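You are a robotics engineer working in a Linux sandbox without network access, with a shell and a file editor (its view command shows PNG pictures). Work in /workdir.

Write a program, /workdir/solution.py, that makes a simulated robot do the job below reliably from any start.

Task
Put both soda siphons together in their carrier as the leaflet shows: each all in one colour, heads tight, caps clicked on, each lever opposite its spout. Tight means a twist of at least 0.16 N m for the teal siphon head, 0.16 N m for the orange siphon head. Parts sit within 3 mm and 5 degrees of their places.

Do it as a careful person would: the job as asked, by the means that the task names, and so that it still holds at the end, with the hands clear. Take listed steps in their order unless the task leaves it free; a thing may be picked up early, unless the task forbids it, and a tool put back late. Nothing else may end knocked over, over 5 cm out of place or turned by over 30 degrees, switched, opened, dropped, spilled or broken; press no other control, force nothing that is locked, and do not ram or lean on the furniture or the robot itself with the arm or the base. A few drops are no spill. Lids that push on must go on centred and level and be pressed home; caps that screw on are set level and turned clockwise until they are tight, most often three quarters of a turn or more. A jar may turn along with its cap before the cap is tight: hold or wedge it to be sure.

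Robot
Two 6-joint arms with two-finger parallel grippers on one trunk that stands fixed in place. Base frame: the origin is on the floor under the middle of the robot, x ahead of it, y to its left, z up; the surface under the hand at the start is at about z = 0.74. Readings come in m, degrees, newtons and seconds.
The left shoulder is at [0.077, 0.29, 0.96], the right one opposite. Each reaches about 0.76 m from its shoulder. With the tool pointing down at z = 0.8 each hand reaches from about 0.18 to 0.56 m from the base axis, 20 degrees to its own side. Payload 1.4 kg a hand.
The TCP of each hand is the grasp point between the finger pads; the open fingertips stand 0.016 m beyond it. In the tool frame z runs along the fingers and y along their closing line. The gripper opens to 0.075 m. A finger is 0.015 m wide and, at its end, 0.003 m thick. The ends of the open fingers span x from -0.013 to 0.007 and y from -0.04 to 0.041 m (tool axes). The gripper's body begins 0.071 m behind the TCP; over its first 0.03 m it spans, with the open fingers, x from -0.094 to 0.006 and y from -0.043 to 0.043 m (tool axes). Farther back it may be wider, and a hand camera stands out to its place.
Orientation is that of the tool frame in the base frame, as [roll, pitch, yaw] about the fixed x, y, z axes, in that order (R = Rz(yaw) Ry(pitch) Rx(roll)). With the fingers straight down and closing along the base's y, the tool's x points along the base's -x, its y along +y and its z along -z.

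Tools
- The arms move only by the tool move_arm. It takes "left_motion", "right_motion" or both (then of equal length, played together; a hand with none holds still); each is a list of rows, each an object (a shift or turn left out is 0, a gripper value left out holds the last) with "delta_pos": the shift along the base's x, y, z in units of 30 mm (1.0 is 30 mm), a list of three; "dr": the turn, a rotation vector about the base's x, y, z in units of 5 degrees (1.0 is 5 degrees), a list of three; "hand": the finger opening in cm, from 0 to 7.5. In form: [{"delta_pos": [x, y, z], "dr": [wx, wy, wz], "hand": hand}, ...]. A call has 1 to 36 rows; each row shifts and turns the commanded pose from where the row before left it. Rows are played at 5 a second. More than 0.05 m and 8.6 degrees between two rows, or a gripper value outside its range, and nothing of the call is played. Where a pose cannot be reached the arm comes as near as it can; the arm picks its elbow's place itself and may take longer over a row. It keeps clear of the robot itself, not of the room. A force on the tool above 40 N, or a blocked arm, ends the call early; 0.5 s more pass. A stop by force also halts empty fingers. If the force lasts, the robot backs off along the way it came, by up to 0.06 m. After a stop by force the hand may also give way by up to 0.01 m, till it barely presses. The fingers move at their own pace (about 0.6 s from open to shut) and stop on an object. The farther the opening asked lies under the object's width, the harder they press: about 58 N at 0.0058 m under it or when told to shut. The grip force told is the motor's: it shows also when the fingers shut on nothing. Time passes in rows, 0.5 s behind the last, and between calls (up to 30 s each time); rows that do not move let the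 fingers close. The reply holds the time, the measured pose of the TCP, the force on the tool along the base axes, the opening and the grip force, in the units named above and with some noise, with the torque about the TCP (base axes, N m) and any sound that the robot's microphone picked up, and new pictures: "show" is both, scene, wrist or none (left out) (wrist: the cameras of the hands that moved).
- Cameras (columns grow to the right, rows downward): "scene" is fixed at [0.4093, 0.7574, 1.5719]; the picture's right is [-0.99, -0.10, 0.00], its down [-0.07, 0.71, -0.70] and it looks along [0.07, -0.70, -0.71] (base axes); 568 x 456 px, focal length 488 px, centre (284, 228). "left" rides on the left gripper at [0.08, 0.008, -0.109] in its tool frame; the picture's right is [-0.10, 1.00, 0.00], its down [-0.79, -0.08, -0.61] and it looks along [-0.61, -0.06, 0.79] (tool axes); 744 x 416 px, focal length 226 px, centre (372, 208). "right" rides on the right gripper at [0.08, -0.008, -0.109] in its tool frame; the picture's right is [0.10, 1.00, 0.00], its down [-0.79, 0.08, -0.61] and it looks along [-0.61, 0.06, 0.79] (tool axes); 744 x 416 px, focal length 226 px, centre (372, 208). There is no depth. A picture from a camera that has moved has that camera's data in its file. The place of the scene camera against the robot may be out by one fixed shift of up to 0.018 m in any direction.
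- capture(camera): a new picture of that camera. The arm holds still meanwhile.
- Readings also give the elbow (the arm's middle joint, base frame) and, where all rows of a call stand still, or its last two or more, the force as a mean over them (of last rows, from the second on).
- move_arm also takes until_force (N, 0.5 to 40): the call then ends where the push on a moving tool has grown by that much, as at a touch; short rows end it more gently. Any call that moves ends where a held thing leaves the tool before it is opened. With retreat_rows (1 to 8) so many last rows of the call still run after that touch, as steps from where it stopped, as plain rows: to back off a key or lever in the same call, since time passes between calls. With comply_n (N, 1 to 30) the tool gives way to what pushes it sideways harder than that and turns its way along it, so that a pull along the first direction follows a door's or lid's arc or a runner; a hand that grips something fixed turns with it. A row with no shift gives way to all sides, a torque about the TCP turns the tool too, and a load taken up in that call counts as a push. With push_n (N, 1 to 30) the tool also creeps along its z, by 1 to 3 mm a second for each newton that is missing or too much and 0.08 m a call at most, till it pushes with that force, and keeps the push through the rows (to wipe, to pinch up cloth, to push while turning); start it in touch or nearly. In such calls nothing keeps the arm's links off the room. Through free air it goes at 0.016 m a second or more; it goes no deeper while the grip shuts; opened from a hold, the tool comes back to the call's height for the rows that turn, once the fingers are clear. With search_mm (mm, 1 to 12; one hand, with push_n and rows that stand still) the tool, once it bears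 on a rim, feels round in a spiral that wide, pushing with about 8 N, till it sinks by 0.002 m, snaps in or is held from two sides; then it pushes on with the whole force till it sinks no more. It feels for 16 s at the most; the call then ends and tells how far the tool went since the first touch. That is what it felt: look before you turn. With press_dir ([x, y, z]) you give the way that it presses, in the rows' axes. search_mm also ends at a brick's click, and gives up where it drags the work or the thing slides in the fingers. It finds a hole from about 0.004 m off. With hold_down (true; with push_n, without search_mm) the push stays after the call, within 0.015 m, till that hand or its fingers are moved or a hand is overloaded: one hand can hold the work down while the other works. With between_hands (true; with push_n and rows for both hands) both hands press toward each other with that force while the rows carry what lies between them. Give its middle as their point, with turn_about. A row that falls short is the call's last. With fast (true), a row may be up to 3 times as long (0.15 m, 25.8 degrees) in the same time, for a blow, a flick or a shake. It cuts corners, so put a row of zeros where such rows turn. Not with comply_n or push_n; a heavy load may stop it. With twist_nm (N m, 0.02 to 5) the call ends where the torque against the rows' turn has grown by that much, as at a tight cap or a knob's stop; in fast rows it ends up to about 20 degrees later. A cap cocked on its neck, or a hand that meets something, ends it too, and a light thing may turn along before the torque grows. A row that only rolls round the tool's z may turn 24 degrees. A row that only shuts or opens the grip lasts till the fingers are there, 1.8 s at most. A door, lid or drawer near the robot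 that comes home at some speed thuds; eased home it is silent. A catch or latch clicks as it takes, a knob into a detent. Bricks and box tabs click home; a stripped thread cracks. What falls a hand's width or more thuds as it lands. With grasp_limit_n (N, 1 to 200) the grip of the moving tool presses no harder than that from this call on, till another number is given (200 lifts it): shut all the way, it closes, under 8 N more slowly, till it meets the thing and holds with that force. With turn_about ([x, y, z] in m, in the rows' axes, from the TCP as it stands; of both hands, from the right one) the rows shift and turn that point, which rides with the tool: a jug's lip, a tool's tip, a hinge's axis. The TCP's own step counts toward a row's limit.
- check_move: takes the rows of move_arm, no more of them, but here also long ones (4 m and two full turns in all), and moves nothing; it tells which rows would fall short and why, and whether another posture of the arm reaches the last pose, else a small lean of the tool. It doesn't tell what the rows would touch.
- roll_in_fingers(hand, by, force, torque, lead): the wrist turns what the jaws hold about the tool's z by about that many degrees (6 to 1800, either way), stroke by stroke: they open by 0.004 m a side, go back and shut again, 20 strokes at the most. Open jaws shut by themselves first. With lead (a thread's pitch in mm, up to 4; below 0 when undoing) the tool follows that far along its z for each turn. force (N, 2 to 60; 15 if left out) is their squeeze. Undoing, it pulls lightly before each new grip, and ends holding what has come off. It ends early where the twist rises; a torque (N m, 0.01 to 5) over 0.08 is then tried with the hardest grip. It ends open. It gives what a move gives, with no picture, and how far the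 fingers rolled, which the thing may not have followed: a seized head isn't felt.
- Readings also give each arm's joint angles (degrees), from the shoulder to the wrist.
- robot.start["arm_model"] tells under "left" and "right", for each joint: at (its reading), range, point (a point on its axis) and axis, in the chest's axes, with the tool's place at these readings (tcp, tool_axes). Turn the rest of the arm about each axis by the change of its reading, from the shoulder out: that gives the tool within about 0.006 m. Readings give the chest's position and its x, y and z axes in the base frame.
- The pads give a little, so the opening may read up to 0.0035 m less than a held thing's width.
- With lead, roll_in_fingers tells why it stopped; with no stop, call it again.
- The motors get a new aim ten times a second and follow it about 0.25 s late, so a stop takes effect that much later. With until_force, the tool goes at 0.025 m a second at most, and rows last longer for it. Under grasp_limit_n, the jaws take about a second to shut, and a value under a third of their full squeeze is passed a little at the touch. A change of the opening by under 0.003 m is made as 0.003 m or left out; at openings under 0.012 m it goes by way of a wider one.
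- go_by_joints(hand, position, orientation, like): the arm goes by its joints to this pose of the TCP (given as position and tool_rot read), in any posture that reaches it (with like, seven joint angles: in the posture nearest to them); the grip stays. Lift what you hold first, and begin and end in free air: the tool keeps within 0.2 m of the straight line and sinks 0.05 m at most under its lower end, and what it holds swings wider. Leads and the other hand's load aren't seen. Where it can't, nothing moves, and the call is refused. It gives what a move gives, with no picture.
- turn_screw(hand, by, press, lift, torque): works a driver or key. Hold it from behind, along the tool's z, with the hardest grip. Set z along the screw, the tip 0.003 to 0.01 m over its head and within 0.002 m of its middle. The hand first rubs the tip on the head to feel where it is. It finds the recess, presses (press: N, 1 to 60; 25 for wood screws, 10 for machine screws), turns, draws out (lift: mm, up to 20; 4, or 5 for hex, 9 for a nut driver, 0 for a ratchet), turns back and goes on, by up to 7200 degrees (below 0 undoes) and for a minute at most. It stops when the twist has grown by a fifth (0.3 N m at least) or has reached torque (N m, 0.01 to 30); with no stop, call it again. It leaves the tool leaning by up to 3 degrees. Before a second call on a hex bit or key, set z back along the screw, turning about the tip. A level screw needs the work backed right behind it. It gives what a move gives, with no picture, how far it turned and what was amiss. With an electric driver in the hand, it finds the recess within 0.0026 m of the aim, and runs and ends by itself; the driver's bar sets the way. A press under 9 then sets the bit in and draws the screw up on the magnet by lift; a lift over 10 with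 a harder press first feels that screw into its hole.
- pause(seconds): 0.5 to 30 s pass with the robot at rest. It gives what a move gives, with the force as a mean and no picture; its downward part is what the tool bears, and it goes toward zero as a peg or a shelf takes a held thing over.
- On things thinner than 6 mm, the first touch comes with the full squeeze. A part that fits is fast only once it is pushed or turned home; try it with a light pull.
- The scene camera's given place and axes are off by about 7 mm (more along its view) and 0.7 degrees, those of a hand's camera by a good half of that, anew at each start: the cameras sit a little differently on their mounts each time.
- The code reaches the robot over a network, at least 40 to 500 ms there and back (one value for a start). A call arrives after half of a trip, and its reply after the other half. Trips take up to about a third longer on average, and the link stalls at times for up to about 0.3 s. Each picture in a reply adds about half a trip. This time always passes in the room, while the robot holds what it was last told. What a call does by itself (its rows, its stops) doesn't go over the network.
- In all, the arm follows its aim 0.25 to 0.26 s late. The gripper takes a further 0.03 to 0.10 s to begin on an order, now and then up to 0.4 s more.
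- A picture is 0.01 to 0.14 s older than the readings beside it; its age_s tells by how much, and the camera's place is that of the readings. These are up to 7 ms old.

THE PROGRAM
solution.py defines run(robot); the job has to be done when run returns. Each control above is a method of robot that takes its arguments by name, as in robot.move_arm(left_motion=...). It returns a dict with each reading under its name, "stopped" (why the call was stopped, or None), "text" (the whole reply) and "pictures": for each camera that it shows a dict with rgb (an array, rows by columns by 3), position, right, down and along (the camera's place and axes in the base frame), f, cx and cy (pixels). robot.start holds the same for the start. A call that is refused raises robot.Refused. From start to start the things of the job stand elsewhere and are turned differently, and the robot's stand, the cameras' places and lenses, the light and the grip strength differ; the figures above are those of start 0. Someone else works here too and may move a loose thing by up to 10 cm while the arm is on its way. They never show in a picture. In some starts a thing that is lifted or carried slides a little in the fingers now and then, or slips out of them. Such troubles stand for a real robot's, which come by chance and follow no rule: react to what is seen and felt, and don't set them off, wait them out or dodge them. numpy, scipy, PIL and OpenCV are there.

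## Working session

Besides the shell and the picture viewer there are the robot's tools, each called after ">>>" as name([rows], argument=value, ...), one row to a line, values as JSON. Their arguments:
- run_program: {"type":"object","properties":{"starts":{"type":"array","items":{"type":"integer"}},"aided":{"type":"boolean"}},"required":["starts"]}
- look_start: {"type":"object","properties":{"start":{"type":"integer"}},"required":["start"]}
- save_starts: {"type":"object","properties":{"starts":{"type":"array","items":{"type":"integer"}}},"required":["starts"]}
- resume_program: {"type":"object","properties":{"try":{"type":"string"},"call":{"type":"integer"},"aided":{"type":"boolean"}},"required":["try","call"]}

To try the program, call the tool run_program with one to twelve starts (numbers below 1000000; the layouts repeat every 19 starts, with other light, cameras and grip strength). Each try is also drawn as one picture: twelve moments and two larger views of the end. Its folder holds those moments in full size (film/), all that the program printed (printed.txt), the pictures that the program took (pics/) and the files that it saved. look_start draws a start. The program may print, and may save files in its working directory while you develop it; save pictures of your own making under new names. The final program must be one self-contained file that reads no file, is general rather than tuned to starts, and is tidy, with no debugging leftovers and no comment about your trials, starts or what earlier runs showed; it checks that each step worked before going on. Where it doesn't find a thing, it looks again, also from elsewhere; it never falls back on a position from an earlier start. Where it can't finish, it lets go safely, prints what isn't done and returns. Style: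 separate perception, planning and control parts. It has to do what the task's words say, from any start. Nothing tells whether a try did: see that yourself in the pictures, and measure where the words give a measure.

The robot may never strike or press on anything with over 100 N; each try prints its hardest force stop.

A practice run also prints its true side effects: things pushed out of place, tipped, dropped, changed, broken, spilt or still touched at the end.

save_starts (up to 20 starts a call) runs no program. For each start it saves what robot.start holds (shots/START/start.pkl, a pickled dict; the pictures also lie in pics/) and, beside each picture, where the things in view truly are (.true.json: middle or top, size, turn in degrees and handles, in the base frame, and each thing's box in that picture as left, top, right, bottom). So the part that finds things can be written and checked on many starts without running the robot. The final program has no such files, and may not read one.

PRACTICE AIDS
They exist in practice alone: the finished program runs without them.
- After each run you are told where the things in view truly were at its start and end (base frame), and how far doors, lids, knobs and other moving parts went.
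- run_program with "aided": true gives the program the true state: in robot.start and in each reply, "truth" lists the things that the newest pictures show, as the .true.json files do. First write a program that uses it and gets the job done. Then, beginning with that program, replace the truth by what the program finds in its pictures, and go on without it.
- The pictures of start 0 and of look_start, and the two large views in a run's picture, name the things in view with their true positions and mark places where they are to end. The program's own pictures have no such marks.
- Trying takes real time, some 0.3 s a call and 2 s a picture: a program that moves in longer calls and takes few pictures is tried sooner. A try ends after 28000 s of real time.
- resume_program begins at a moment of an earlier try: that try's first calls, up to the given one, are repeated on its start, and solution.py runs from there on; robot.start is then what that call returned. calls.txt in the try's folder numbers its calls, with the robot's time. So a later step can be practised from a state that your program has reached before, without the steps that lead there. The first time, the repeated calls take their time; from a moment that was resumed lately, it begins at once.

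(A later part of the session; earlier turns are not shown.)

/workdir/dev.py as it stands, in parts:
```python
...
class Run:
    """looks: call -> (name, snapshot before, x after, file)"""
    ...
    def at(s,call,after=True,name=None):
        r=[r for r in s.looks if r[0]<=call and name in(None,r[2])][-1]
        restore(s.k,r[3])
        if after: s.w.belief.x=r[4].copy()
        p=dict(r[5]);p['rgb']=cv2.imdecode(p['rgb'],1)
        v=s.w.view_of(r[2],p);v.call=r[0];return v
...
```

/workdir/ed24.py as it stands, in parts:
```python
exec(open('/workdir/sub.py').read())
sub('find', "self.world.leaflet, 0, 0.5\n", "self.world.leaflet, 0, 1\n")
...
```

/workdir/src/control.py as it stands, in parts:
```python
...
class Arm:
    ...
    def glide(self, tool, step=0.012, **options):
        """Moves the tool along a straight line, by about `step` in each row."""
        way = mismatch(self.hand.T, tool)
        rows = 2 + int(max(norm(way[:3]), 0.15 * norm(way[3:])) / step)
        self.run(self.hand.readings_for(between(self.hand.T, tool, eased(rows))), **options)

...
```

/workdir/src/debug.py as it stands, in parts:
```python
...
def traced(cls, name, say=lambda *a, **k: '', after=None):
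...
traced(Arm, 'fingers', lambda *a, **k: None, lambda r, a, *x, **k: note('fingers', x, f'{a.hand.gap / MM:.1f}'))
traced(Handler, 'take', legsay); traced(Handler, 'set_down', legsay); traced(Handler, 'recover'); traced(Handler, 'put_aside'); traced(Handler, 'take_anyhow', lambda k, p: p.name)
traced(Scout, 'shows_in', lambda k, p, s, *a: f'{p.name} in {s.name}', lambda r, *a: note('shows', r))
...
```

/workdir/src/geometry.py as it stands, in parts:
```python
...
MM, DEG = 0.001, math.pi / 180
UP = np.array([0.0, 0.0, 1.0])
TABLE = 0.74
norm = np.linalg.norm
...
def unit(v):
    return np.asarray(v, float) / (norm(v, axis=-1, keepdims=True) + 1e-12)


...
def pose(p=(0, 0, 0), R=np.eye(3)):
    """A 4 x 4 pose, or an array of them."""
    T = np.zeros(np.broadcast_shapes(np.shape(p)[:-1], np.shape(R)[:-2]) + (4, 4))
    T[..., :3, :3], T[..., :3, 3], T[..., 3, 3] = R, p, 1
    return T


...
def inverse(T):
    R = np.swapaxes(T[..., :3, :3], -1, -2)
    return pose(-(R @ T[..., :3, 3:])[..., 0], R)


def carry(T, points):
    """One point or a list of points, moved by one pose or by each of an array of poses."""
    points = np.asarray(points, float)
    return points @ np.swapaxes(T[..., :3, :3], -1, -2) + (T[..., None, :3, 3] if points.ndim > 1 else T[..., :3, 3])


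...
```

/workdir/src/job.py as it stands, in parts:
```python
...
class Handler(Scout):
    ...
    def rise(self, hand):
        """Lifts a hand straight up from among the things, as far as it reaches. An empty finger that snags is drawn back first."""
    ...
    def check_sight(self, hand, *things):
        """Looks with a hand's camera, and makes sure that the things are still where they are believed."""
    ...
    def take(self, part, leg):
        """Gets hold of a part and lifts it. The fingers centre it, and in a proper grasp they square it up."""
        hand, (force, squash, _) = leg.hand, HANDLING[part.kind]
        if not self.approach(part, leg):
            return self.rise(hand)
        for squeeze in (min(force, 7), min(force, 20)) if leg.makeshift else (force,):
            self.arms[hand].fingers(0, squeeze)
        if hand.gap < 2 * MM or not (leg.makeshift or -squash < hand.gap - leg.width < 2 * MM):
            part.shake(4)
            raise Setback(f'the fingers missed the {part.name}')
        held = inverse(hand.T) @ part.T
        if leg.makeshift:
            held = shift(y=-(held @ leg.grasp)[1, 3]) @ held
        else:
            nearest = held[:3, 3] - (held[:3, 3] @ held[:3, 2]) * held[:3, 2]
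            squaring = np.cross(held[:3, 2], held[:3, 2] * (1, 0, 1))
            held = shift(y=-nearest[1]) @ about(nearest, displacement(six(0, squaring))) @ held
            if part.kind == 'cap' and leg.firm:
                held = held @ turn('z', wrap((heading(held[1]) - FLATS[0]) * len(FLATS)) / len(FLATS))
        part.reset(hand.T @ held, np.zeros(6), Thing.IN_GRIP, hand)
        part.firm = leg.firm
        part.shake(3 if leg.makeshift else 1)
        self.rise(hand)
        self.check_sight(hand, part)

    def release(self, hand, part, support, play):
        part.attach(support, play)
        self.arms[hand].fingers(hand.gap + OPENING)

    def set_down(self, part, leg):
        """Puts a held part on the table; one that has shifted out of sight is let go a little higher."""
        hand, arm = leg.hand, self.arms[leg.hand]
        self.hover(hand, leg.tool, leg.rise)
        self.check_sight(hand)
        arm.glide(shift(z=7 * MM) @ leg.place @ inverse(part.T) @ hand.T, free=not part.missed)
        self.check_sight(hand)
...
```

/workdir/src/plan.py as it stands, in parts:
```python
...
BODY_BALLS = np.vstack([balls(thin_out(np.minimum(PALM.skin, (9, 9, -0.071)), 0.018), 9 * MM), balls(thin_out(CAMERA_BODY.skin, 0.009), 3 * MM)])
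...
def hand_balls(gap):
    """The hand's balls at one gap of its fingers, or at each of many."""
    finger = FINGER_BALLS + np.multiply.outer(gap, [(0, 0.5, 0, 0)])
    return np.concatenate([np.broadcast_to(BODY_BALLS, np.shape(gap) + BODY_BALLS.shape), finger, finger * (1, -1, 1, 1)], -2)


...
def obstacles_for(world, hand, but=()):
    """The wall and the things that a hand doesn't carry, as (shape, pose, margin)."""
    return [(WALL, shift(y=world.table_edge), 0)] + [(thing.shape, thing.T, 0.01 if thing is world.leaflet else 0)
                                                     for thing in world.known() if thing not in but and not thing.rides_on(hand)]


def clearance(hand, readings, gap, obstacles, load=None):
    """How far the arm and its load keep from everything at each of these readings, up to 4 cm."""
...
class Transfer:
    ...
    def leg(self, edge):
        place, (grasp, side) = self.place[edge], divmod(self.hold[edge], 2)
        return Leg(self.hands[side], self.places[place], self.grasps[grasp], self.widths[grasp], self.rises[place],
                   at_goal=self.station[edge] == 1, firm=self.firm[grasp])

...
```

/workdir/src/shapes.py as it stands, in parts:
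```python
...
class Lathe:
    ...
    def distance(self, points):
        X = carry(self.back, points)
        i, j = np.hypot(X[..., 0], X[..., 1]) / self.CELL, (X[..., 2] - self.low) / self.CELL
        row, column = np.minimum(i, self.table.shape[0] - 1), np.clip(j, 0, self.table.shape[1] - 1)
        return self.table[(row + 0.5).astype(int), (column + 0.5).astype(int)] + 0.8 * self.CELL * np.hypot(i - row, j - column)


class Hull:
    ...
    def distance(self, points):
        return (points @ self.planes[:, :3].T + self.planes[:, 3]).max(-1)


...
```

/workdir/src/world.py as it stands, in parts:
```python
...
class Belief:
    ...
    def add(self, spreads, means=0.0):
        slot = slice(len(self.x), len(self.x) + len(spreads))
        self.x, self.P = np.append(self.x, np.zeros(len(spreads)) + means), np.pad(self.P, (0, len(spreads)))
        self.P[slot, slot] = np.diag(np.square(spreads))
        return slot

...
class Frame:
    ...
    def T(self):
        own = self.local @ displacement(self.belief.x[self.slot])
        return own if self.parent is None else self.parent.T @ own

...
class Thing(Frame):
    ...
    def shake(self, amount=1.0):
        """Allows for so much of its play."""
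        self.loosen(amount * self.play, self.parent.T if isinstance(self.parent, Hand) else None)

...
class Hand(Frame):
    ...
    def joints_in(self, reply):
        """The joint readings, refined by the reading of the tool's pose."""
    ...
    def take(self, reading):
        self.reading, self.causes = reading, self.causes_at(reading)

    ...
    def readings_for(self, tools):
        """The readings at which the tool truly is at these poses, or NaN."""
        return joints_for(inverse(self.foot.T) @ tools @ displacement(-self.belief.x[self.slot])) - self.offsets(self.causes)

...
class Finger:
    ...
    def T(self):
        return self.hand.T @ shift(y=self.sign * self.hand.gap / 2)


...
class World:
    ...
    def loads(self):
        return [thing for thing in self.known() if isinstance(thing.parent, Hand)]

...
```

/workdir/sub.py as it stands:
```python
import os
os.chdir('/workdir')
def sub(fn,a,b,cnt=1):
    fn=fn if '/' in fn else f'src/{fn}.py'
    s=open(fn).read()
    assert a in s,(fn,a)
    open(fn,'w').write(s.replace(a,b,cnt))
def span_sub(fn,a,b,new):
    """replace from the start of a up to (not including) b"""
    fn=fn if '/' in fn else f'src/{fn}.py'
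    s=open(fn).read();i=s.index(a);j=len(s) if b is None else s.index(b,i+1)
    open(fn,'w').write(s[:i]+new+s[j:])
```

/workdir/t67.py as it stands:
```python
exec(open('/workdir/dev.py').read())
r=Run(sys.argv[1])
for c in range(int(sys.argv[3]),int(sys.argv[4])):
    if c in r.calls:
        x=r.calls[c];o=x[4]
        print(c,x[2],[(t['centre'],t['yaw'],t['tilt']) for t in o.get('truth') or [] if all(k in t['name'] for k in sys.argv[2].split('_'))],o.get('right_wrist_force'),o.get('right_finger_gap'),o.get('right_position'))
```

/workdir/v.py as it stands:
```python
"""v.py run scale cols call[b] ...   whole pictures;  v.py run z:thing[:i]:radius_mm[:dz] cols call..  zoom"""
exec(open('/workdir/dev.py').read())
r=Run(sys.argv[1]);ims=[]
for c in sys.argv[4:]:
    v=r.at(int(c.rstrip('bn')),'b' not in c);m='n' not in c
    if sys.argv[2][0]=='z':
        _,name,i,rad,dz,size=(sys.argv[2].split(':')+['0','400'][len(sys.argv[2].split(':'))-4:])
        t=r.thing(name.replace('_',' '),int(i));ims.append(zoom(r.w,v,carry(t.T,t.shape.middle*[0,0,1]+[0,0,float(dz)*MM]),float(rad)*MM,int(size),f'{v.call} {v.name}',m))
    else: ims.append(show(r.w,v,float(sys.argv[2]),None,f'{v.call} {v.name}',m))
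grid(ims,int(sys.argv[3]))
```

```bash
cd /workdir && sed -n 744,762p runs/029_start44/log.txt | cut -c1-210; echo ...; sed -n 975,1008p runs/029_start44/log.txt | cut -c1-230; echo ...; sed -n 1028,1062p runs/029_start52/log.txt | cut -c1-230
```

```text
 617 1253.5 STEP fit brass pin
 617 1253.5   take brass pin right lean 30 at [ 0.35 -0.17  0.74] q [ 26.  15. 145. -11.  -4. -10.]
 618 1262.6     run right 31 rows miss [-0.5 -0.1  0.2  0.3  0.4  0.3] [-1.4 -2.8 -0.9 -0.1  0.4 -0.0]
 619 1262.6     look right cam 1.0mm 0.11deg wcarrier:447/99 bstand:529/96 tcap:87/99 ocap:92/99 bpin:138/99^1.3
 620 1265.0     trim 1 calls [ 3.1  3.2  0.2 -0.1 -0.4  0.0] -> [-2.1 -1.6 -3.2 -0.8  0.6 -0.1] True
 621 1267.4     run right 5 rows miss [-0.3 -0.2  0.5 -0.3  0.4  0.1] [-1.6 -1.6 -0.7  0.3  0.2 -0.1]
 622 1267.4     look right cam 1.2mm 0.15deg wcarrier:383/99^1.8 bstand:461/96^1.1 tcap:98/99^1.5 ocap:44/97^1.6 bpin:156/99^1.4
 623 1269.6     trim 1 calls [ 2.4  0.0 -3.4 -0.3 -0.2 -0.1] -> [ 0.5  0.6 -0.1 -0.1  0.1  0.1] True
 624 1271.3     fingers (0, 25) 14.4
 625 1273.7     run right 5 rows miss [-0.  -0.3 -0.2  0.3  0.   0. ] [ 0.8  0.4  2.1  0.1 -0.2  0.0]
 626 1273.7     look right cam 0.7mm 0.18deg wcarrier:443/99^1.2 obottle:26/99^1.2 bstand:500/97 tcap:96/99^1.2 ocap:93/99^1.5 bpin:112/99
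 626 1273.7   DROPPING brass pin
 627 1276.5   run right 4 rows miss [-0.1 -0.4  0.5 -0.4  0.   0.1] [-0.3 -0.9  0.5  0.1 -0.3 -0.0]
 628 1277.6   fingers (0.024399999999999998,) 24.5
 629 1279.8   fingers (0, 20) 0.0
 629 1279.8 STEP fit brass pin
 629 1279.8   recover 
 631 1283.3     fingers (0.024399999999999998,) 24.0
 631 1283.3   search brass pin
...
 910 1680.2 STEP fit orange cap
 911 1680.2   look scene cam 0.1mm 0.00deg wcarrier:207/99 tbottle:31/99 obottle:43/98 bstand:134/99 thead:42/99 ohead:62/98 tcap:42/97 ocap:26/99
 911 1680.2   watch right
 912 1686.0     run right 14 rows miss [-0.4 -1.4  2.6 -2.1 -0.1  0.5] [-0.9 -3.9  0.6 -0.4 -0.7  0.1]
 912 1686.0   watching True from [-111.8    76.42  193.81]
 913 1686.0   look right cam 0.5mm 0.06deg ocap:130/99
 913 1686.0   RESPUN orange cap -20.3 now 169.8 True [('bottle', -100.0, 0.752), ('head', -89.0, 0.897), ('cap', 172.0, 0.74)]
 913 1686.0   take orange cap right lean 38 at [ 0.62 -0.38  0.74] q [ -2.  70.  47.  44. -33. -63.]
 914 1689.4     run right 7 rows miss [-0.2 -0.2  3.5 -2.5  0.   0.4] [ -6.3  -1.7 -14.0  -0.1   1.0   0.1]
 915 1689.4     look right cam 1.9mm 0.12deg ocap:194/99^2.1
 920 1697.1     trim 5 calls [ 7.2  0.9 15.0 -0.0 -1.1  1.6] -> [-1.4  0.2  1.6 -0.1  1.9 -0.8] True
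 921 1699.2     run right 4 rows miss [-0.1 -0.2  1.  -2.2 -0.2 -0. ] [ 4.4 -1.4 -0.2 -0.3 -1.4 -0.1]
 922 1699.2     look right cam 1.8mm 0.02deg ocap:206/99^2.6
 923 1701.1       TEXT ['stopped in row 2 (right hand): the force on the tool passed its limit at 40 N (the readings are from after the stop); the commanded pose is now the measured one']
 925 1703.4     SETBACK stopped in row 2 (right hand): the force on the tool passed its limit at 40 N (the readings are from after the stop); the commanded pose is now the measured one
 925 1703.4 STEP fit orange cap
 925 1703.4   recover 
 927 1708.3     run right 5 rows miss [ 0.1  1.3 -1.   0.5 -0.1 -0.1] [-0.6  1.2 -7.5 -0.1  0.7  0.1]
 928 1708.3   look scene cam 0.2mm 0.01deg wcarrier:207/99 tbottle:31/99 obottle:43/99 bstand:134/99 thead:42/99 ohead:62/98 tcap:42/97 ocap:34/98
 928 1708.3   watch right
 929 1712.5     run right 11 rows miss [ 0.4  0.2  0.1 -0.3 -0.4 -0.3] [ 1.5  2.2 -2.2 -0.3  0.0  0.0]
 929 1712.5   watching True from [-123.23   58.56  192.04]
 930 1712.5   look right cam 1.1mm 0.09deg ocap:127/99^1.8
 930 1712.5   RESPUN orange cap 2.5 now 174.6 True [('bottle', -100.0, 0.752), ('head', -89.0, 0.897), ('cap', 173.0, 0.74)]
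 930 1712.5   take orange cap right lean 30 at [ 0.62 -0.38  0.74] q [ -5.  72.  42.  48. -24. -57.]
 931 1716.0     run right 7 rows miss [ 0.3  1.6 -1.3  0.3 -0.2 -0.4] [ 0.8  2.9 -8.8 -0.1  0.4 -0.1]
 932 1716.0     look right cam 2.1mm 0.08deg ocap:186/99^5.9
 936 1722.2     trim 4 calls [ 4.5 -3.4 11.3 -0.1 -0.4 -1.7] -> [ 0.6 -1.1  9.9  1.0 -0.7  0.1] True
 937 1724.5     run right 4 rows miss [ 0.3  0.3  0.3 -0.6 -0.4 -0.2] [ 0.5  1.8 -3.6 -0.3 -0.1 -0.0]
 938 1724.5     look right cam 0.0mm 0.00deg  MISSED:orange cap
 940 1727.7       TEXT ['stopped in row 4 (right hand): the force on the tool passed its limit at 40 N (the readings are from after the stop); the commanded pose is now the measured one']
 942 1730.0     SETBACK stopped in row 4 (right hand): the force on the tool passed its limit at 40 N (the readings are from after the stop); the commanded pose is now the measured one
 942 1730.0 STEP fit orange cap
 942 1730.0   recover 
...
 831 1450.7     fingers (0, 50) 32.6
 832 1453.0       TEXT ['heard: snap']
 834 1453.8     look right cam 0.4mm 0.09deg obottle:165/99 thead:173/99 ohead:248/99 tcap:173/99 ocap:150/96
 834 1453.8   home [ 0.6 -0.4 -0.2  0.1 -0.5 -0.7]
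 835 1455.6   fingers (0.0486,) 48.6
 836 1458.0   run right 5 rows miss [-0.1 -0.5  0.6 -0.5  0.  -0. ] [ 0.0 -0.4  2.1  0.2 -0.4 -0.1]
 836 1458.0   confirm 
 836 1458.0     shows_in orange cap in orange head
 837 1458.0       look right cam 0.5mm 0.05deg ohead:164/99 ocap:231/97 MISSED:teal cap
 838 1458.0       look scene cam 0.1mm 0.00deg wcarrier:211/99 tbottle:40/99 obottle:45/99 bstand:128/99 thead:45/98 tcap:44/98 ocap:26/98 MISSED:teal cap
 838 1458.0     shows True
 838 1458.0   confirmed True [-0.1  0.0  0.1  0.0 -0.1 -0.7] [([0.614, -0.193, 0.957], 0, -87.0, 0.944)]
 838 1458.0 STEP fit teal cap
 838 1458.0   search teal cap
 838 1458.0     shows_in teal cap in teal head
 838 1458.0       watch right
 839 1465.1         run right 25 rows miss [ 0.   0.   0.2 -0.2  0.1  0.2] [ 0.1  0.2 -1.0 -0.0 -0.1  0.2]
 839 1465.1       watching True from [ -91.96 -160.26   48.47]
 840 1465.1       look right cam 0.4mm 0.05deg thead:137/96 tcap:161/95 ocap:96/99
 840 1465.1     shows True
 841 1465.1     look scene cam 0.1mm 0.00deg wcarrier:211/99 tbottle:40/99 obottle:56/99 bstand:128/99 thead:45/98 ohead:39/98 tcap:44/97
 841 1465.1     watch right
 842 1468.9       run right 9 rows miss [ 0.  -0.1  0.4 -0.2  0.   0.2] [-0.7 -0.0 -1.9 -0.2  0.1  0.2]
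 842 1468.9     watching True from [-113.94 -126.92   84.68]
 843 1468.9     look right cam 0.6mm 0.05deg thead:146/97 tcap:212/96 ocap:177/99
 843 1468.9     RESPUN teal cap -5.1 now -95.1 True [('bottle', -158.0, 0.752), ('head', -89.0, 0.897), ('cap', -88.0, 0.943)]
 843 1468.9   confirm 
 843 1468.9     shows_in teal cap in teal head
 843 1468.9       watch right
 844 1472.0         run right 6 rows miss [-0.1  0.3 -0.2 -0.   0.1  0.2] [ 1.2  0.2 -0.7 -0.0 -0.1  0.2]
 844 1472.0       watching True from [-135.32 -100.08   85.93]
 845 1472.0       look right cam 0.8mm 0.08deg thead:145/98^1.1 tcap:169/97^1.3
 845 1472.0     shows True
 845 1472.0   confirmed True [-0.1  0.0  0.2  0.1  0.0 -5.2] [([0.615, -0.068, 0.957], 0, -88.0, 0.943)]
 845 1472.0 STEP align_lever teal cap
```

```bash
cd /workdir && cat > ed25.py <<'E'
exec(open('/workdir/sub.py').read())
sub('job', """        part.shake(3 if leg.makeshift else 1)
        self.rise(hand)
        self.check_sight(hand, part)
""", '''        part.shake(3 if leg.makeshift else 1)
        if leg.makeshift:
            self.draw_in(hand, part)
        self.rise(hand)
        self.check_sight(hand, part)

    def draw_in(self, hand, part):
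        """Draws a pinched part nearer, just above the table if there is room, so that it is easier to reach should it slip."""
        inward = unit((hand.foot.T[:3, 3] - part.middle) * (1, 1, 0))
        tools = pose(np.outer([0.01, 0.02, 0.03, 0.04], inward) + 0.007 * UP) @ hand.T
        obstacles = [(shape, T, margin + 0.008) for shape, T, margin in obstacles_for(self.world, hand)]
        if (clearance(hand, hand.readings_for(tools), hand.gap, obstacles, part) > 2 * MM).all():
            self.arms[hand].glide(tools[-1], free=False)
''')
sub('debug', "traced(Handler, 'recover');", "traced(Handler, 'recover'); traced(Handler, 'draw_in');")
E
python3 ed25.py; python3 build.py; cat dev.json; cat build.py; python3 -c "import pyflakes"
```

```text
{}import sys,json
N='geometry shapes parts view world find plan control job'.split()
final=sys.argv[1:]==['final']
if not final:
    N.append('debug');json.dump({a.split('=')[0]:a.split('=')[1] for a in sys.argv[1:]},open('/workdir/dev.json','w'))
open('/workdir/solution.py','w').write('\n\n'.join(open(f'/workdir/src/{n}.py').read() for n in N))
Traceback (most recent call last):
  File "<string>", line 1, in <module>
    import pyflakes
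ModuleNotFoundError: No module named 'pyflakes'
```

```bash
cd /workdir && cat > lint.py <<'E'
import ast,builtins,re,symtable,collections
N='geometry shapes parts view world find plan control job'.split()
s='\n\n'.join(open(f'/workdir/src/{n}.py').read() for n in N)
top=symtable.symtable(s,'s','exec');G={x.get_name() for x in top.get_symbols() if x.is_assigned() or x.is_imported() or x.is_namespace()}
def walk(t):
    for x in t.get_symbols():
        n=x.get_name()
        if x.is_global() and n not in G and not hasattr(builtins,n): print('UNDEFINED',n,'in',t.get_name())
        if t.get_type()=='function' and x.is_local() and not x.is_referenced() and n not in('_','self') and not n.startswith('.') and not any(n in [y.get_name() for y in c.get_symbols()] for c in allc(t)): print('unused local',n,'in',t.get_name())
    for c in t.get_children(): walk(c)
def allc(t): return [d for c in t.get_children() for d in [c]+allc(c)]
walk(top)
T=ast.parse(s);loads=collections.Counter();stores=set()
for n in ast.walk(T):
    if isinstance(n,ast.Name) and isinstance(n.ctx,ast.Load): loads[n.id]+=1
    if isinstance(n,ast.Attribute):
        if isinstance(n.ctx,ast.Load): loads[n.attr]+=1
        else: stores.add(n.attr)
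    if isinstance(n,ast.FunctionDef): stores.add(n.name)
    if isinstance(n,ast.ClassDef):
        for b in n.body:
            if isinstance(b,ast.Assign): stores|={x.id for t in b.targets for x in ast.walk(t) if isinstance(x,ast.Name)}
print('never read:',[n for n in sorted(G|stores) if not loads[n] and not n.startswith('__')])
mine={n.attr for n in ast.walk(T) if isinstance(n,ast.Attribute) and isinstance(n.value,ast.Name) and n.value.id in('self','world','hand','arm','part','thing','joint','thread','leg','view','sweep','step')}
print('unknown attrs:',sorted(mine-stores))
print(len(s.split('\n')),'lines; longest',max(map(len,s.split('\n'))))
E
python3 lint.py; python3 build.py drop=66:tube
```

```text
unused local middles in weight_torques
unused local weights in weight_torques
unused local middles in __init__
unused local z in finger_shape
unused local kind in genexpr
unused local pair in genexpr
unused local second in track
unused local absent in attempt
unused local thing in agreement
unused local T in agreement
unused local thing in candidates
unused local near in candidates
unused local score in streaks
unused local x in streaks
unused local y in streaks
unused local rest in streaks
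unused local metal in spin_scores
unused local row in spin_scores
unused local hand in obstacles_for
unused local but in obstacles_for
unused local frames in clearance
unused local eye in find_viewpoint
unused local rests in table_poses
unused local yaws in table_poses
unused local widths in makeshift_leg
unused local also_clear in __init__
unused local p in __init__
unused local g in __init__
unused local points in lowest
unused local side in steps
never read: []
unknown attrs: []
2614 lines; longest 154
```

>>> run_program(starts=[66,68,109,72], aided=true)

```text
start 66: the program ran to its end; ended at 476 s after 288 calls; force stops 0; side effects: none; picture: runs/033_start66/film.png
truly, at the start (base frame, m): teal siphon bottle middle [0.367, 0.195, 0.817], turned 176.0 degrees; rubber neck seal middle [0.5, 0.16, 0.747], turned -10.0 degrees; dip tube middle [0.494, -0.119, 0.819], turned -92.0 degrees; brass valve pin middle [0.487, 0.043, 0.756], turned 86.0 degrees; orange siphon bottle middle [0.61, 0.33, 0.817], turned -28.0 degrees; rubber neck seal middle [0.386, 0.413, 0.747], turned -69.0 degrees; dip tube middle [0.492, -0.183, 0.819], turned -92.0 degrees; brass valve pin middle [0.562, -0.146, 0.756], turned -77.0 degrees; teal siphon head middle [0.614, -0.264, 0.756], turned -165.0 degrees; teal lever cap middle [0.433, -0.04, 0.754], turned -70.0 degrees; orange siphon head middle [0.55, -0.38, 0.756], turned -56.0 degrees; orange lever cap middle [0.319, -0.149, 0.754], turned 114.0 degrees; tube stand middle [0.493, -0.151, 0.769], turned -92.0 degrees; siphon carrier middle [0.6, 0.07, 0.762], turned -90.0 degrees
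truly, at the end (base frame, m): teal siphon bottle middle [0.6, 0.132, 0.829], turned 177.0 degrees; rubber neck seal middle [0.601, 0.009, 0.908], turned -25.0 degrees; dip tube middle [0.471, -0.286, 0.746], turned 16.0 degrees; brass valve pin middle [0.487, 0.043, 0.756], turned 86.0 degrees; orange siphon bottle middle [0.601, 0.008, 0.829], turned -57.0 degrees; rubber neck seal middle [0.6, 0.132, 0.908], turned -97.0 degrees; dip tube middle [0.491, -0.183, 0.819], turned -92.0 degrees; brass valve pin middle [0.562, -0.146, 0.756], turned -77.0 degrees; teal siphon head middle [0.614, -0.264, 0.756], turned -165.0 degrees; teal lever cap middle [0.433, -0.04, 0.754], turned -70.0 degrees; orange siphon head middle [0.55, -0.38, 0.756], turned -56.0 degrees
Setback: the white tube has slipped out of the fingers
Setback: the fingers missed the white tube
Setback: the fingers missed the white tube
Setback: the fingers missed the white tube
Setback: the fingers missed the white tube
Setback: the fingers missed the white tube
Setback: the fingers missed the white tube
Setback: the fingers missed the white tube
Not done: fitting the tube of the teal siphon
Not done: fitting the tube of the orange siphon
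Not done: fitting the head of the teal siphon
Not done: tightening the head of the teal siphon
Not done: turning the spout to the front of the teal siphon
Not done: fitting the head of the orange siphon
Not done: tightening the head of the orange siphon
Not done: turning the spout to the front of the orange siphon
Not done: fitting the pin of the teal siphon
Not done: fitting the pin of the orange siphon
Not done: fitting the cap of the teal siphon
Not done: fitting the cap of the orange siphon
leave: 288 calls, 476 s, real 787 s, cpu 87 s, 349 MB

start 68: the program ran to its end; ended at 1423 s after 734 calls; force stops 4, the hardest at 40 N; side effects: none; picture: runs/033_start68/film.png
truly, at the start (base frame, m): teal siphon bottle middle [0.294, 0.173, 0.817], turned 22.0 degrees; rubber neck seal middle [0.363, -0.134, 0.747], turned 20.0 degrees; dip tube middle [0.366, -0.215, 0.819], turned -118.0 degrees; brass valve pin middle [0.261, -0.333, 0.756], turned 114.0 degrees; orange siphon bottle middle [0.401, 0.341, 0.817], turned 26.0 degrees; rubber neck seal middle [0.426, 0.16, 0.747], turned 88.0 degrees; dip tube middle [0.336, -0.272, 0.819], turned -118.0 degrees; brass valve pin middle [0.482, 0.11, 0.756], turned 162.0 degrees; teal siphon head middle [0.412, -0.624, 0.756], turned -123.0 degrees; teal lever cap middle [0.374, -0.007, 0.754], turned 34.0 degrees; orange siphon head middle [0.387, -0.469, 0.756], turned -154.0 degrees; orange lever cap middle [0.539, -0.313, 0.754], turned 65.0 degrees; tube stand middle [0.351, -0.244, 0.769], turned -118.0 degrees; siphon carrier middle [0.5, -0.08, 0.762], turned -90.0 degrees
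truly, at the end (base frame, m): teal siphon bottle middle [0.499, -0.018, 0.829], turned -14.0 degrees; rubber neck seal middle [0.498, -0.141, 0.908], turned -1.0 degrees; dip tube middle [0.5, -0.018, 0.856], turned -165.0 degrees; brass valve pin middle [0.261, -0.333, 0.756], turned 114.0 degrees; orange siphon bottle middle [0.498, -0.141, 0.829], turned -16.0 degrees; rubber neck seal middle [0.499, -0.018, 0.908], turned -140.0 degrees; dip tube middle [0.291, 0.256, 0.746], turned -149.0 degrees; brass valve pin middle [0.482, 0.11, 0.756], turned 162.0 degrees; teal siphon head middle [0.412, -0.624, 0.756], turned -123.0 degrees; teal lever cap middle [0.374, -0.007, 0.754], turned 34.0 degrees; orange siphon head middle [0.387, -0.469, 0.756], turned -154.0 degrees; orange lever cap middle [0.539, -0.313, 0.754], turned 65.0 degrees; tube stand middle [0.351, -0.243, 0.769], turned -117.0 degrees
Setback: the white tube isn't where it was
Setback: the white tube isn't where it was
Setback: the fingers missed the white tube
Setback: the fingers missed the white tube
Setback: the teal bottle isn't where it was
Setback: stopped in row 2 (left hand): the force on the tool passed its limit at 40 N (the readings are from after the stop); the commanded pose is now the measured one
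Setback: stopped in row 2 (left hand): the force on the tool passed its limit at 40 N (the readings are from after the stop); the commanded pose is now the measured one
Setback: the white tube isn't where it was
Setback: the white tube isn't where it was
Setback: the fingers missed the white tube
Setback: stopped in row 2 (left hand): the force on the tool passed its limit at 40 N (the readings are from after the stop); the commanded pose is now the measured one
Setback: the fingers missed the white tube
Setback: the fingers missed the white tube
Setback: stopped in row 2 (left hand): the force on the tool passed its limit at 40 N (the readings are from after the stop); the commanded pose is now the measured one
Setback: the fingers missed the white tube
Not done: fitting the tube of the orange siphon
Not done: fitting the head of the teal siphon
Not done: tightening the head of the teal siphon
Not done: turning the spout to the front of the teal siphon
Not done: fitting the head of the orange siphon
Not done: tightening the head of the orange siphon
Not done: turning the spout to the front of the orange siphon
Not done: fitting the pin of the teal siphon
Not done: fitting the pin of the orange siphon
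Not done: fitting the cap of the teal siphon
Not done: fitting the cap of the orange siphon
leave: 734 calls, 1423 s, real 2350 s, cpu 150 s, 349 MB

start 109: the program ran to its end; ended at 1945 s after 1061 calls; force stops 0; side effects: none; picture: runs/033_start109/film.png
truly, at the start (base frame, m): teal siphon bottle middle [0.387, 0.267, 0.817], turned -144.0 degrees; rubber neck seal middle [0.512, 0.048, 0.747], turned -26.0 degrees; dip tube middle [0.515, -0.305, 0.819], turned -77.0 degrees; brass valve pin middle [0.395, -0.373, 0.756], turned -103.0 degrees; orange siphon bottle middle [0.703, 0.208, 0.817], turned -178.0 degrees; rubber neck seal middle [0.352, 0.084, 0.747], turned 3.0 degrees; dip tube middle [0.529, -0.368, 0.819], turned -77.0 degrees; brass valve pin middle [0.449, -0.056, 0.756], turned 130.0 degrees; teal siphon head middle [0.417, -0.607, 0.756], turned -110.0 degrees; teal lever cap middle [0.474, -0.223, 0.754], turned -171.0 degrees; orange siphon head middle [0.318, -0.309, 0.756], turned -139.0 degrees; orange lever cap middle [0.761, -0.51, 0.754], turned -36.0 degrees; tube stand middle [0.522, -0.336, 0.769], turned -77.0 degrees; siphon carrier middle [0.6, -0.13, 0.762], turned -90.0 degrees
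truly, at the end (base frame, m): teal siphon bottle middle [0.599, -0.068, 0.829], turned -167.0 degrees; brass valve pin middle [0.6, -0.193, 0.949], turned -73.0 degrees; orange siphon bottle middle [0.6, -0.194, 0.829], turned -107.0 degrees; teal siphon head middle [0.583, -0.067, 0.925], turned -91.0 degrees; teal lever cap middle [0.613, -0.068, 0.957], turned -91.0 degrees; orange siphon head middle [0.584, -0.194, 0.925], turned -91.0 degrees; orange lever cap middle [0.793, -0.541, 0.754], turned -33.0 degrees; tube stand middle [0.522, -0.336, 0.769], turned -77.0 degrees
Setback: stopped in row 1 (right hand): the held thing left the tool; the commanded pose is now the measured one
Setback: the fingers missed the orange cap
Setback: the fingers missed the orange cap
Setback: no hand can get at the orange cap
Setback: no hand can get at the orange cap
Setback: no hand can get at the orange cap
Setback: no hand can get at the orange cap
Setback: no hand can get at the orange cap
Not done: fitting the cap of the orange siphon
leave: 1061 calls, 1944 s, real 3509 s, cpu 326 s, 375 MB

start 72: the program ran to its end; ended at 1779 s after 956 calls; force stops 0; side effects: none; picture: runs/033_start72/film.png
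truly, at the start (base frame, m): teal siphon bottle middle [0.627, 0.298, 0.817], turned 22.0 degrees; rubber neck seal middle [0.333, -0.101, 0.747], turned 124.0 degrees; dip tube middle [0.46, -0.287, 0.819], turned -95.0 degrees; brass valve pin middle [0.453, 0.021, 0.756], turned -17.0 degrees; orange siphon bottle middle [0.373, 0.181, 0.817], turned -75.0 degrees; rubber neck seal middle [0.615, 0.111, 0.747], turned -76.0 degrees; dip tube middle [0.454, -0.351, 0.819], turned -95.0 degrees; brass valve pin middle [0.504, -0.045, 0.756], turned 128.0 degrees; teal siphon head middle [0.413, -0.205, 0.756], turned -113.0 degrees; teal lever cap middle [0.501, -0.511, 0.754], turned 104.0 degrees; orange siphon head middle [0.582, -0.344, 0.756], turned 158.0 degrees; orange lever cap middle [0.702, -0.448, 0.754], turned -43.0 degrees; tube stand middle [0.457, -0.319, 0.769], turned -95.0 degrees; siphon carrier middle [0.6, -0.13, 0.762], turned -90.0 degrees
truly, at the end (base frame, m): teal siphon bottle middle [0.601, -0.067, 0.829], turned 83.0 degrees; orange siphon bottle middle [0.601, -0.193, 0.829], turned -18.0 degrees; teal siphon head middle [0.585, -0.067, 0.925], turned -90.0 degrees; teal lever cap middle [0.615, -0.067, 0.957], turned -90.0 degrees; orange siphon head middle [0.585, -0.193, 0.925], turned -91.0 degrees; orange lever cap middle [0.615, -0.193, 0.957], turned -91.0 degrees; tube stand middle [0.458, -0.319, 0.769], turned -95.0 degrees
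Setback: the red seal isn't where it was
leave: 956 calls, 1778 s, real 3232 s, cpu 170 s, 350 MB
```

```bash
cd /workdir && grep -n "DROPPING" runs/033_start66/log.txt; awk 'NR>=250' runs/033_start66/log.txt | grep -v "  run \|watching\|trial" | cut -c1-190 | sed -n 1,75p
```

```text
268: 196  322.1   DROPPING white tube
 181  297.1     shows_in red seal in orange bottle
 182  297.1       look left cam 0.7mm 0.09deg obottle:227/99 bstand:122/99 wtube:256/99 wtube:180/99 thead:149/99^1.0 ohead:172/98^1.1 rseal:98/99^1.2 rseal:74/99 bpin:87/98
 183  297.1       look right cam 0.2mm 0.03deg wcarrier:123/99 tbottle:132/99 obottle:204/99 rseal:58/99 rseal:39/98
 183  297.1     shows True
 183  297.1   confirmed True [-0.3  0.1 -0.2  0.1 -0.0  0.0] [([0.601, 0.009, 0.908], 0, -25.0, 0.9)]
 183  297.1 STEP fit white tube
 183  297.1   take white tube left lean 52 at [ 0.5  -0.12  0.75] q [-43.  41.  82.   3.  -5.  -5.]
 185  299.9     park right
 188  308.9     look left cam 0.3mm 0.07deg obottle:87/98 bstand:93/99 wtube:201/99 wtube:257/99 thead:82/99 ohead:156/99 rseal:200/99
 188  308.9     trim 0 calls [ 0.1  0.8  6.0 -0.2 -0.4  0.0] -> [ 0.1  0.8  6.0 -0.2 -0.4  0.0] True
 190  312.5     look left cam 0.5mm 0.05deg wcarrier:94/99 obottle:303/99 bstand:257/99 wtube:339/99 wtube:234/99 thead:103/99 ohead:161/99 rseal:87/99 bpin:58/99
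 193  317.4     trim 3 calls [ 1.7 -0.8 -2.4 -0.2 -0.4  0.0] -> [ 0.7  0.2 -0.7 -0.5  0.2 -0.2] True
 194  319.4     fingers (0, 20) 16.7
 196  322.1     look left cam 1.5mm 0.19deg obottle:123/98^2.2 bstand:94/99^2.5 wtube:387/99^1.6 wtube:250/99^2.5 thead:105/99^2.9 ohead:155/98^3.0 rseal:237/99^2.1
 196  322.1   DROPPING white tube
 198  326.5   fingers (0.0267,) 26.5
 199  328.5   fingers (0, 20) 0.0
 199  328.5 STEP fit white tube
 199  328.5   recover 
 201  331.5     fingers (0.0267,) 26.9
 202  333.1   search white tube
 203  333.1     look scene cam 0.2mm 0.01deg wcarrier:308/97 tbottle:91/99 obottle:81/99 bstand:148/99 wtube:76/99 thead:72/99 ohead:78/98 tcap:42/99 ocap:45/99 rseal:45/99 rseal:38/99 bpin:
 204  333.1     look left cam 0.8mm 0.10deg wtube:188/99 thead:129/99 ohead:166/99
 205  333.1     look right cam 0.5mm 0.19deg wcarrier:80/94^1.9 bstand:27/99^1.5 wtube:164/99^1.3 thead:138/97^1.5 ohead:146/98^1.5 bpin:34/98^1.5
 205  333.1     streaks 0.35 [ 0.48 -0.3   0.75]
 205  333.1   take white tube right lean 83 at [ 0.46 -0.23  0.74] q [-11.  51.  84.  45.   4. -65.]
 207  338.9     park left
 210  351.8     look right cam 2.5mm 0.24deg wtube:428/98^3.2 thead:284/96^3.3 ohead:105/99^3.4
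 210  351.8     trim 0 calls [-2.2 -0.4  6.5  0.0 -0.4 -0.1] -> [-2.2 -0.4  6.5  0.0 -0.4 -0.1] True
 212  354.9     look right cam 1.0mm 0.20deg wtube:501/98 thead:467/97^1.1 ohead:93/99^1.1
 213  356.2     trim 1 calls [ 0.9 -1.3 -5.3  0.1 -0.3 -0.1] -> [-0.6 -0.4 -0.3  0.5 -0.6  0.5] True
 214  357.8     fingers (0, 20) 11.6
 214  357.8     SETBACK the fingers missed the white tube
 214  357.8 STEP fit white tube
 214  357.8   recover 
 216  360.8     fingers (np.float64(0.024),) 24.1
 217  363.6   take white tube right lean 83 at [ 0.46 -0.23  0.74] q [-11.  51.  85.  45.   4. -65.]
 221  369.0     look right cam 0.9mm 0.12deg bstand:57/99 wtube:416/98 thead:279/97 ohead:100/98^1.0
 222  370.4     trim 1 calls [ 3.2 -2.0  2.5  0.0 -0.4  0.6] -> [-0.5 -0.3 -1.4  0.5  1.0  0.4] True
 224  373.0     look right cam 0.5mm 0.19deg wtube:513/98 thead:451/96^1.2 ohead:84/99
 225  374.5     trim 1 calls [ 2.8 -1.1 -1.6  0.1 -0.6 -0.1] -> [ 0.9  0.2  0.6  0.5 -0.3  0.4] True
 226  376.1     fingers (0, 20) 13.3
 226  376.1     SETBACK the fingers missed the white tube
 226  376.1 STEP fit white tube
 226  376.1   recover 
 228  378.9     fingers (np.float64(0.024),) 24.1
 229  381.8   take white tube right lean 83 at [ 0.46 -0.23  0.74] q [-11.  51.  84.  45.   4. -64.]
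 233  387.1     look right cam 0.6mm 0.19deg bstand:39/99 wtube:420/98 thead:278/96 ohead:105/98
 233  387.1     trim 0 calls [ 0.8 -0.5 -1.1  0.2 -0.1 -0.1] -> [ 0.8 -0.5 -1.1  0.2 -0.1 -0.1] True
 235  390.4     look right cam 0.7mm 0.08deg wtube:506/98 thead:468/98 ohead:90/99
 238  393.7     trim 3 calls [-0.2 -0.7 -4.3  0.1 -0.5 -0.1] -> [ 0.2 -0.3  0.7  0.3 -0.8 -0.0] True
 239  395.2     fingers (0, 20) 13.9
 239  395.2     SETBACK the fingers missed the white tube
 239  395.2 STEP fit white tube
 239  395.2   recover 
 241  398.1     fingers (np.float64(0.024),) 23.8
 242  400.9   take white tube right lean 83 at [ 0.46 -0.23  0.74] q [-11.  51.  84.  45.   4. -64.]
 246  406.5     look right cam 0.7mm 0.10deg bstand:48/99 wtube:418/98 thead:278/97 ohead:101/99
 246  406.5     trim 0 calls [ 0.7 -1.5  1.9 -0.1 -0.5 -0.1] -> [ 0.7 -1.5  1.9 -0.1 -0.5 -0.1] True
 248  409.5     look right cam 0.6mm 0.13deg wtube:508/98 thead:466/97^1.1 ohead:86/99
 249  410.8     trim 1 calls [ 2.0 -2.0 -3.6 -0.0 -0.4 -0.1] -> [ 0.0 -0.5  0.5  0.6 -0.2  0.4] True
 250  412.4     fingers (0, 20) 13.3
 250  412.4     SETBACK the fingers missed the white tube
 250  412.4 STEP fit white tube
 250  412.4   recover 
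 252  415.4     fingers (np.float64(0.024),) 24.1
 253  418.1   take white tube right lean 83 at [ 0.46 -0.23  0.74] q [-11.  51.  84.  45.   4. -64.]
 257  423.4     look right cam 0.9mm 0.11deg bstand:40/99 wtube:424/98 thead:280/97 ohead:114/99
 257  423.4     trim 0 calls [-0.9 -1.3  1.5 -0.0  0.0 -0.4] -> [-0.9 -1.3  1.5 -0.0  0.0 -0.4] True
 259  426.3     look right cam 0.4mm 0.11deg wtube:506/98 thead:465/97 ohead:83/99
 260  427.5     trim 1 calls [ 1.3 -1.9 -3.6 -0.1 -0.4 -0.4] -> [-0.4  0.2 -0.9  0.7 -0.0  0.2] True
 261  429.1     fingers (0, 20) 11.2
 261  429.1     SETBACK the fingers missed the white tube
 261  429.1 STEP fit white tube
 261  429.1   recover 
```

```bash
cd /workdir && python3 v.py 033_start66 1.2 2 210 212 224 235 && python3 t67.py 033_start66 "dip tube" 211 227 | cut -c1-200; cat > t84.py <<'E'
exec(open('/workdir/dev.py').read())
r=Run(sys.argv[1])
for c in map(int,sys.argv[3:]):
    v=r.at(c);w=r.w;h=w.hands[sys.argv[2]]
    nxt=min(k for k in r.calls if k>c and r.calls[k][2]=='move_arm' and 'grasp_limit_n' in r.calls[k][3])
    h.take(h.joints_in(r.calls[nxt][4]));t=min(w.tubes,key=lambda t:norm(t.middle-h.T[:3,3]))
    print(c,nxt,'tool in tube',carry(inverse(t.T),h.T[:3,3])/MM,'axes(base)',h.T[:3,0],h.T[:3,1],h.T[:3,2],'tube axis',t.T[:3,2],'mid',t.middle*1000)
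    for g in (0.024,0.013,0.008):
        b=hand_balls(g);p=carry(h.T,b[:,:3]);z=(p[:,2]-b[:,3]-TABLE)/MM;n=len(BODY_BALLS);m=(len(b)-n)//2
        print('   gap',g,'lowest body %.1f f+ %.1f f- %.1f'%(z[:n].min(),z[n:n+m].min(),z[n+m:].min()),'to tube %.1f %.1f'%tuple((t.shape.distance(carry(inverse(t.T),p[s]))).min()/MM for s in (slice(n,n+m),slice(n+m,None))))
E
python3 t84.py 033_start66 right 212 224 235
```

```text
211 move_arm [([0.47, -0.285, 0.746], 15.0, 88), ([0.491, -0.183, 0.819], -92.0, 0)] [-2.3, 0.8, -0.3] 0.0241 [0.4781, -0.3268, 0.7629]
212 capture [([0.47, -0.285, 0.746], 15.0, 88), ([0.491, -0.183, 0.819], -92.0, 0)] None None None
213 move_arm [([0.47, -0.285, 0.746], 15.0, 88), ([0.491, -0.183, 0.819], -92.0, 0)] [-4.3, 1.1, 0.0] 0.0241 [0.4799, -0.3277, 0.7581]
214 move_arm [([0.471, -0.286, 0.747], 16.0, 88), ([0.491, -0.183, 0.819], -92.0, 0)] [-3.6, 0.5, 0.3] 0.0116 [0.4804, -0.3277, 0.7587]
215 pause [([0.471, -0.286, 0.747], 16.0, 88), ([0.491, -0.183, 0.819], -92.0, 0)] [-4.0, -0.3, 0.4] 0.0112 [0.4806, -0.3277, 0.7588]
216 move_arm [([0.471, -0.286, 0.746], 16.0, 88), ([0.491, -0.183, 0.819], -92.0, 0)] [-4.3, 1.3, 0.5] 0.0241 [0.4807, -0.3276, 0.7588]
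217 move_arm [([0.471, -0.286, 0.746], 16.0, 88), ([0.491, -0.183, 0.819], -92.0, 0)] [1.0, 0.0, 0.0] 0.0241 [0.4801, -0.3275, 0.8291]
218 pause [([0.471, -0.286, 0.746], 16.0, 88), ([0.491, -0.183, 0.819], -92.0, 0)] [0.8, -0.6, 0.5] 0.0241 [0.4801, -0.3278, 0.8291]
219 go_by_joints [([0.471, -0.286, 0.746], 16.0, 88), ([0.491, -0.183, 0.819], -92.0, 0)] [-0.3, 0.1, 0.5] 0.0241 [0.4799, -0.328, 0.8289]
220 move_arm [([0.471, -0.286, 0.746], 16.0, 88), ([0.491, -0.183, 0.819], -92.0, 0)] [-2.2, 1.1, -1.1] 0.0241 [0.4774, -0.3257, 0.83]
221 capture [([0.471, -0.286, 0.746], 16.0, 88), ([0.491, -0.183, 0.819], -92.0, 0)] None None None
222 move_arm [([0.471, -0.286, 0.746], 16.0, 88), ([0.491, -0.183, 0.819], -92.0, 0)] [3.2, -0.9, 0.2] 0.0241 [0.4814, -0.3278, 0.834]
223 move_arm [([0.471, -0.286, 0.746], 16.0, 88), ([0.491, -0.183, 0.819], -92.0, 0)] [-0.8, -0.5, -0.4] 0.0241 [0.4778, -0.3277, 0.7593]
224 capture [([0.471, -0.286, 0.746], 16.0, 88), ([0.491, -0.183, 0.819], -92.0, 0)] None None None
225 move_arm [([0.471, -0.286, 0.746], 16.0, 88), ([0.491, -0.183, 0.819], -92.0, 0)] [-4.0, 0.7, 0.4] 0.0241 [0.4798, -0.3291, 0.7571]
226 move_arm [([0.471, -0.286, 0.747], 16.0, 88), ([0.491, -0.183, 0.819], -92.0, 0)] [-3.1, 0.1, -0.4] 0.0133 [0.4801, -0.3291, 0.7573]
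212 214 tool in tube [-13.05   1.52 103.2 ] axes(base) [-0.24  0.97  0.08] [ 0.97  0.24 -0.01] [-0.03  0.08 -1.  ] tube axis [ 0.24 -0.97  0.04] mid [ 478.84 -296.94  746.66]
   gap 0.024 lowest body 74.5 f+ 4.6 f- 4.9 to tube 9.2 6.8
   gap 0.013 lowest body 74.5 f+ 4.7 f- 4.8 to tube 4.0 1.2
   gap 0.008 lowest body 74.5 f+ 4.7 f- 4.8 to tube 1.2 -1.2
224 226 tool in tube [-11.58  -0.61 103.31] axes(base) [-0.25  0.97  0.08] [ 0.97  0.25 -0.01] [-0.03  0.08 -1.  ] tube axis [ 0.26 -0.97  0.04] mid [ 480.36 -297.43  746.62]
   gap 0.024 lowest body 73.5 f+ 3.2 f- 3.3 to tube 7.2 8.8
   gap 0.013 lowest body 73.5 f+ 3.2 f- 3.3 to tube 2.0 3.2
   gap 0.008 lowest body 73.5 f+ 3.2 f- 3.3 to tube -0.8 0.8
235 239 tool in tube [-11.46   0.19 102.46] axes(base) [-0.26  0.96  0.09] [ 0.97  0.26 -0.02] [-0.04  0.08 -1.  ] tube axis [ 0.26 -0.97  0.04] mid [ 480.76 -297.75  746.57]
   gap 0.024 lowest body 72.3 f+ 2.9 f- 3.3 to tube 8.0 8.0
   gap 0.013 lowest body 72.3 f+ 2.9 f- 3.2 to tube 2.4 2.4
   gap 0.008 lowest body 72.3 f+ 3.0 f- 3.1 to tube 0.0 0.0
```

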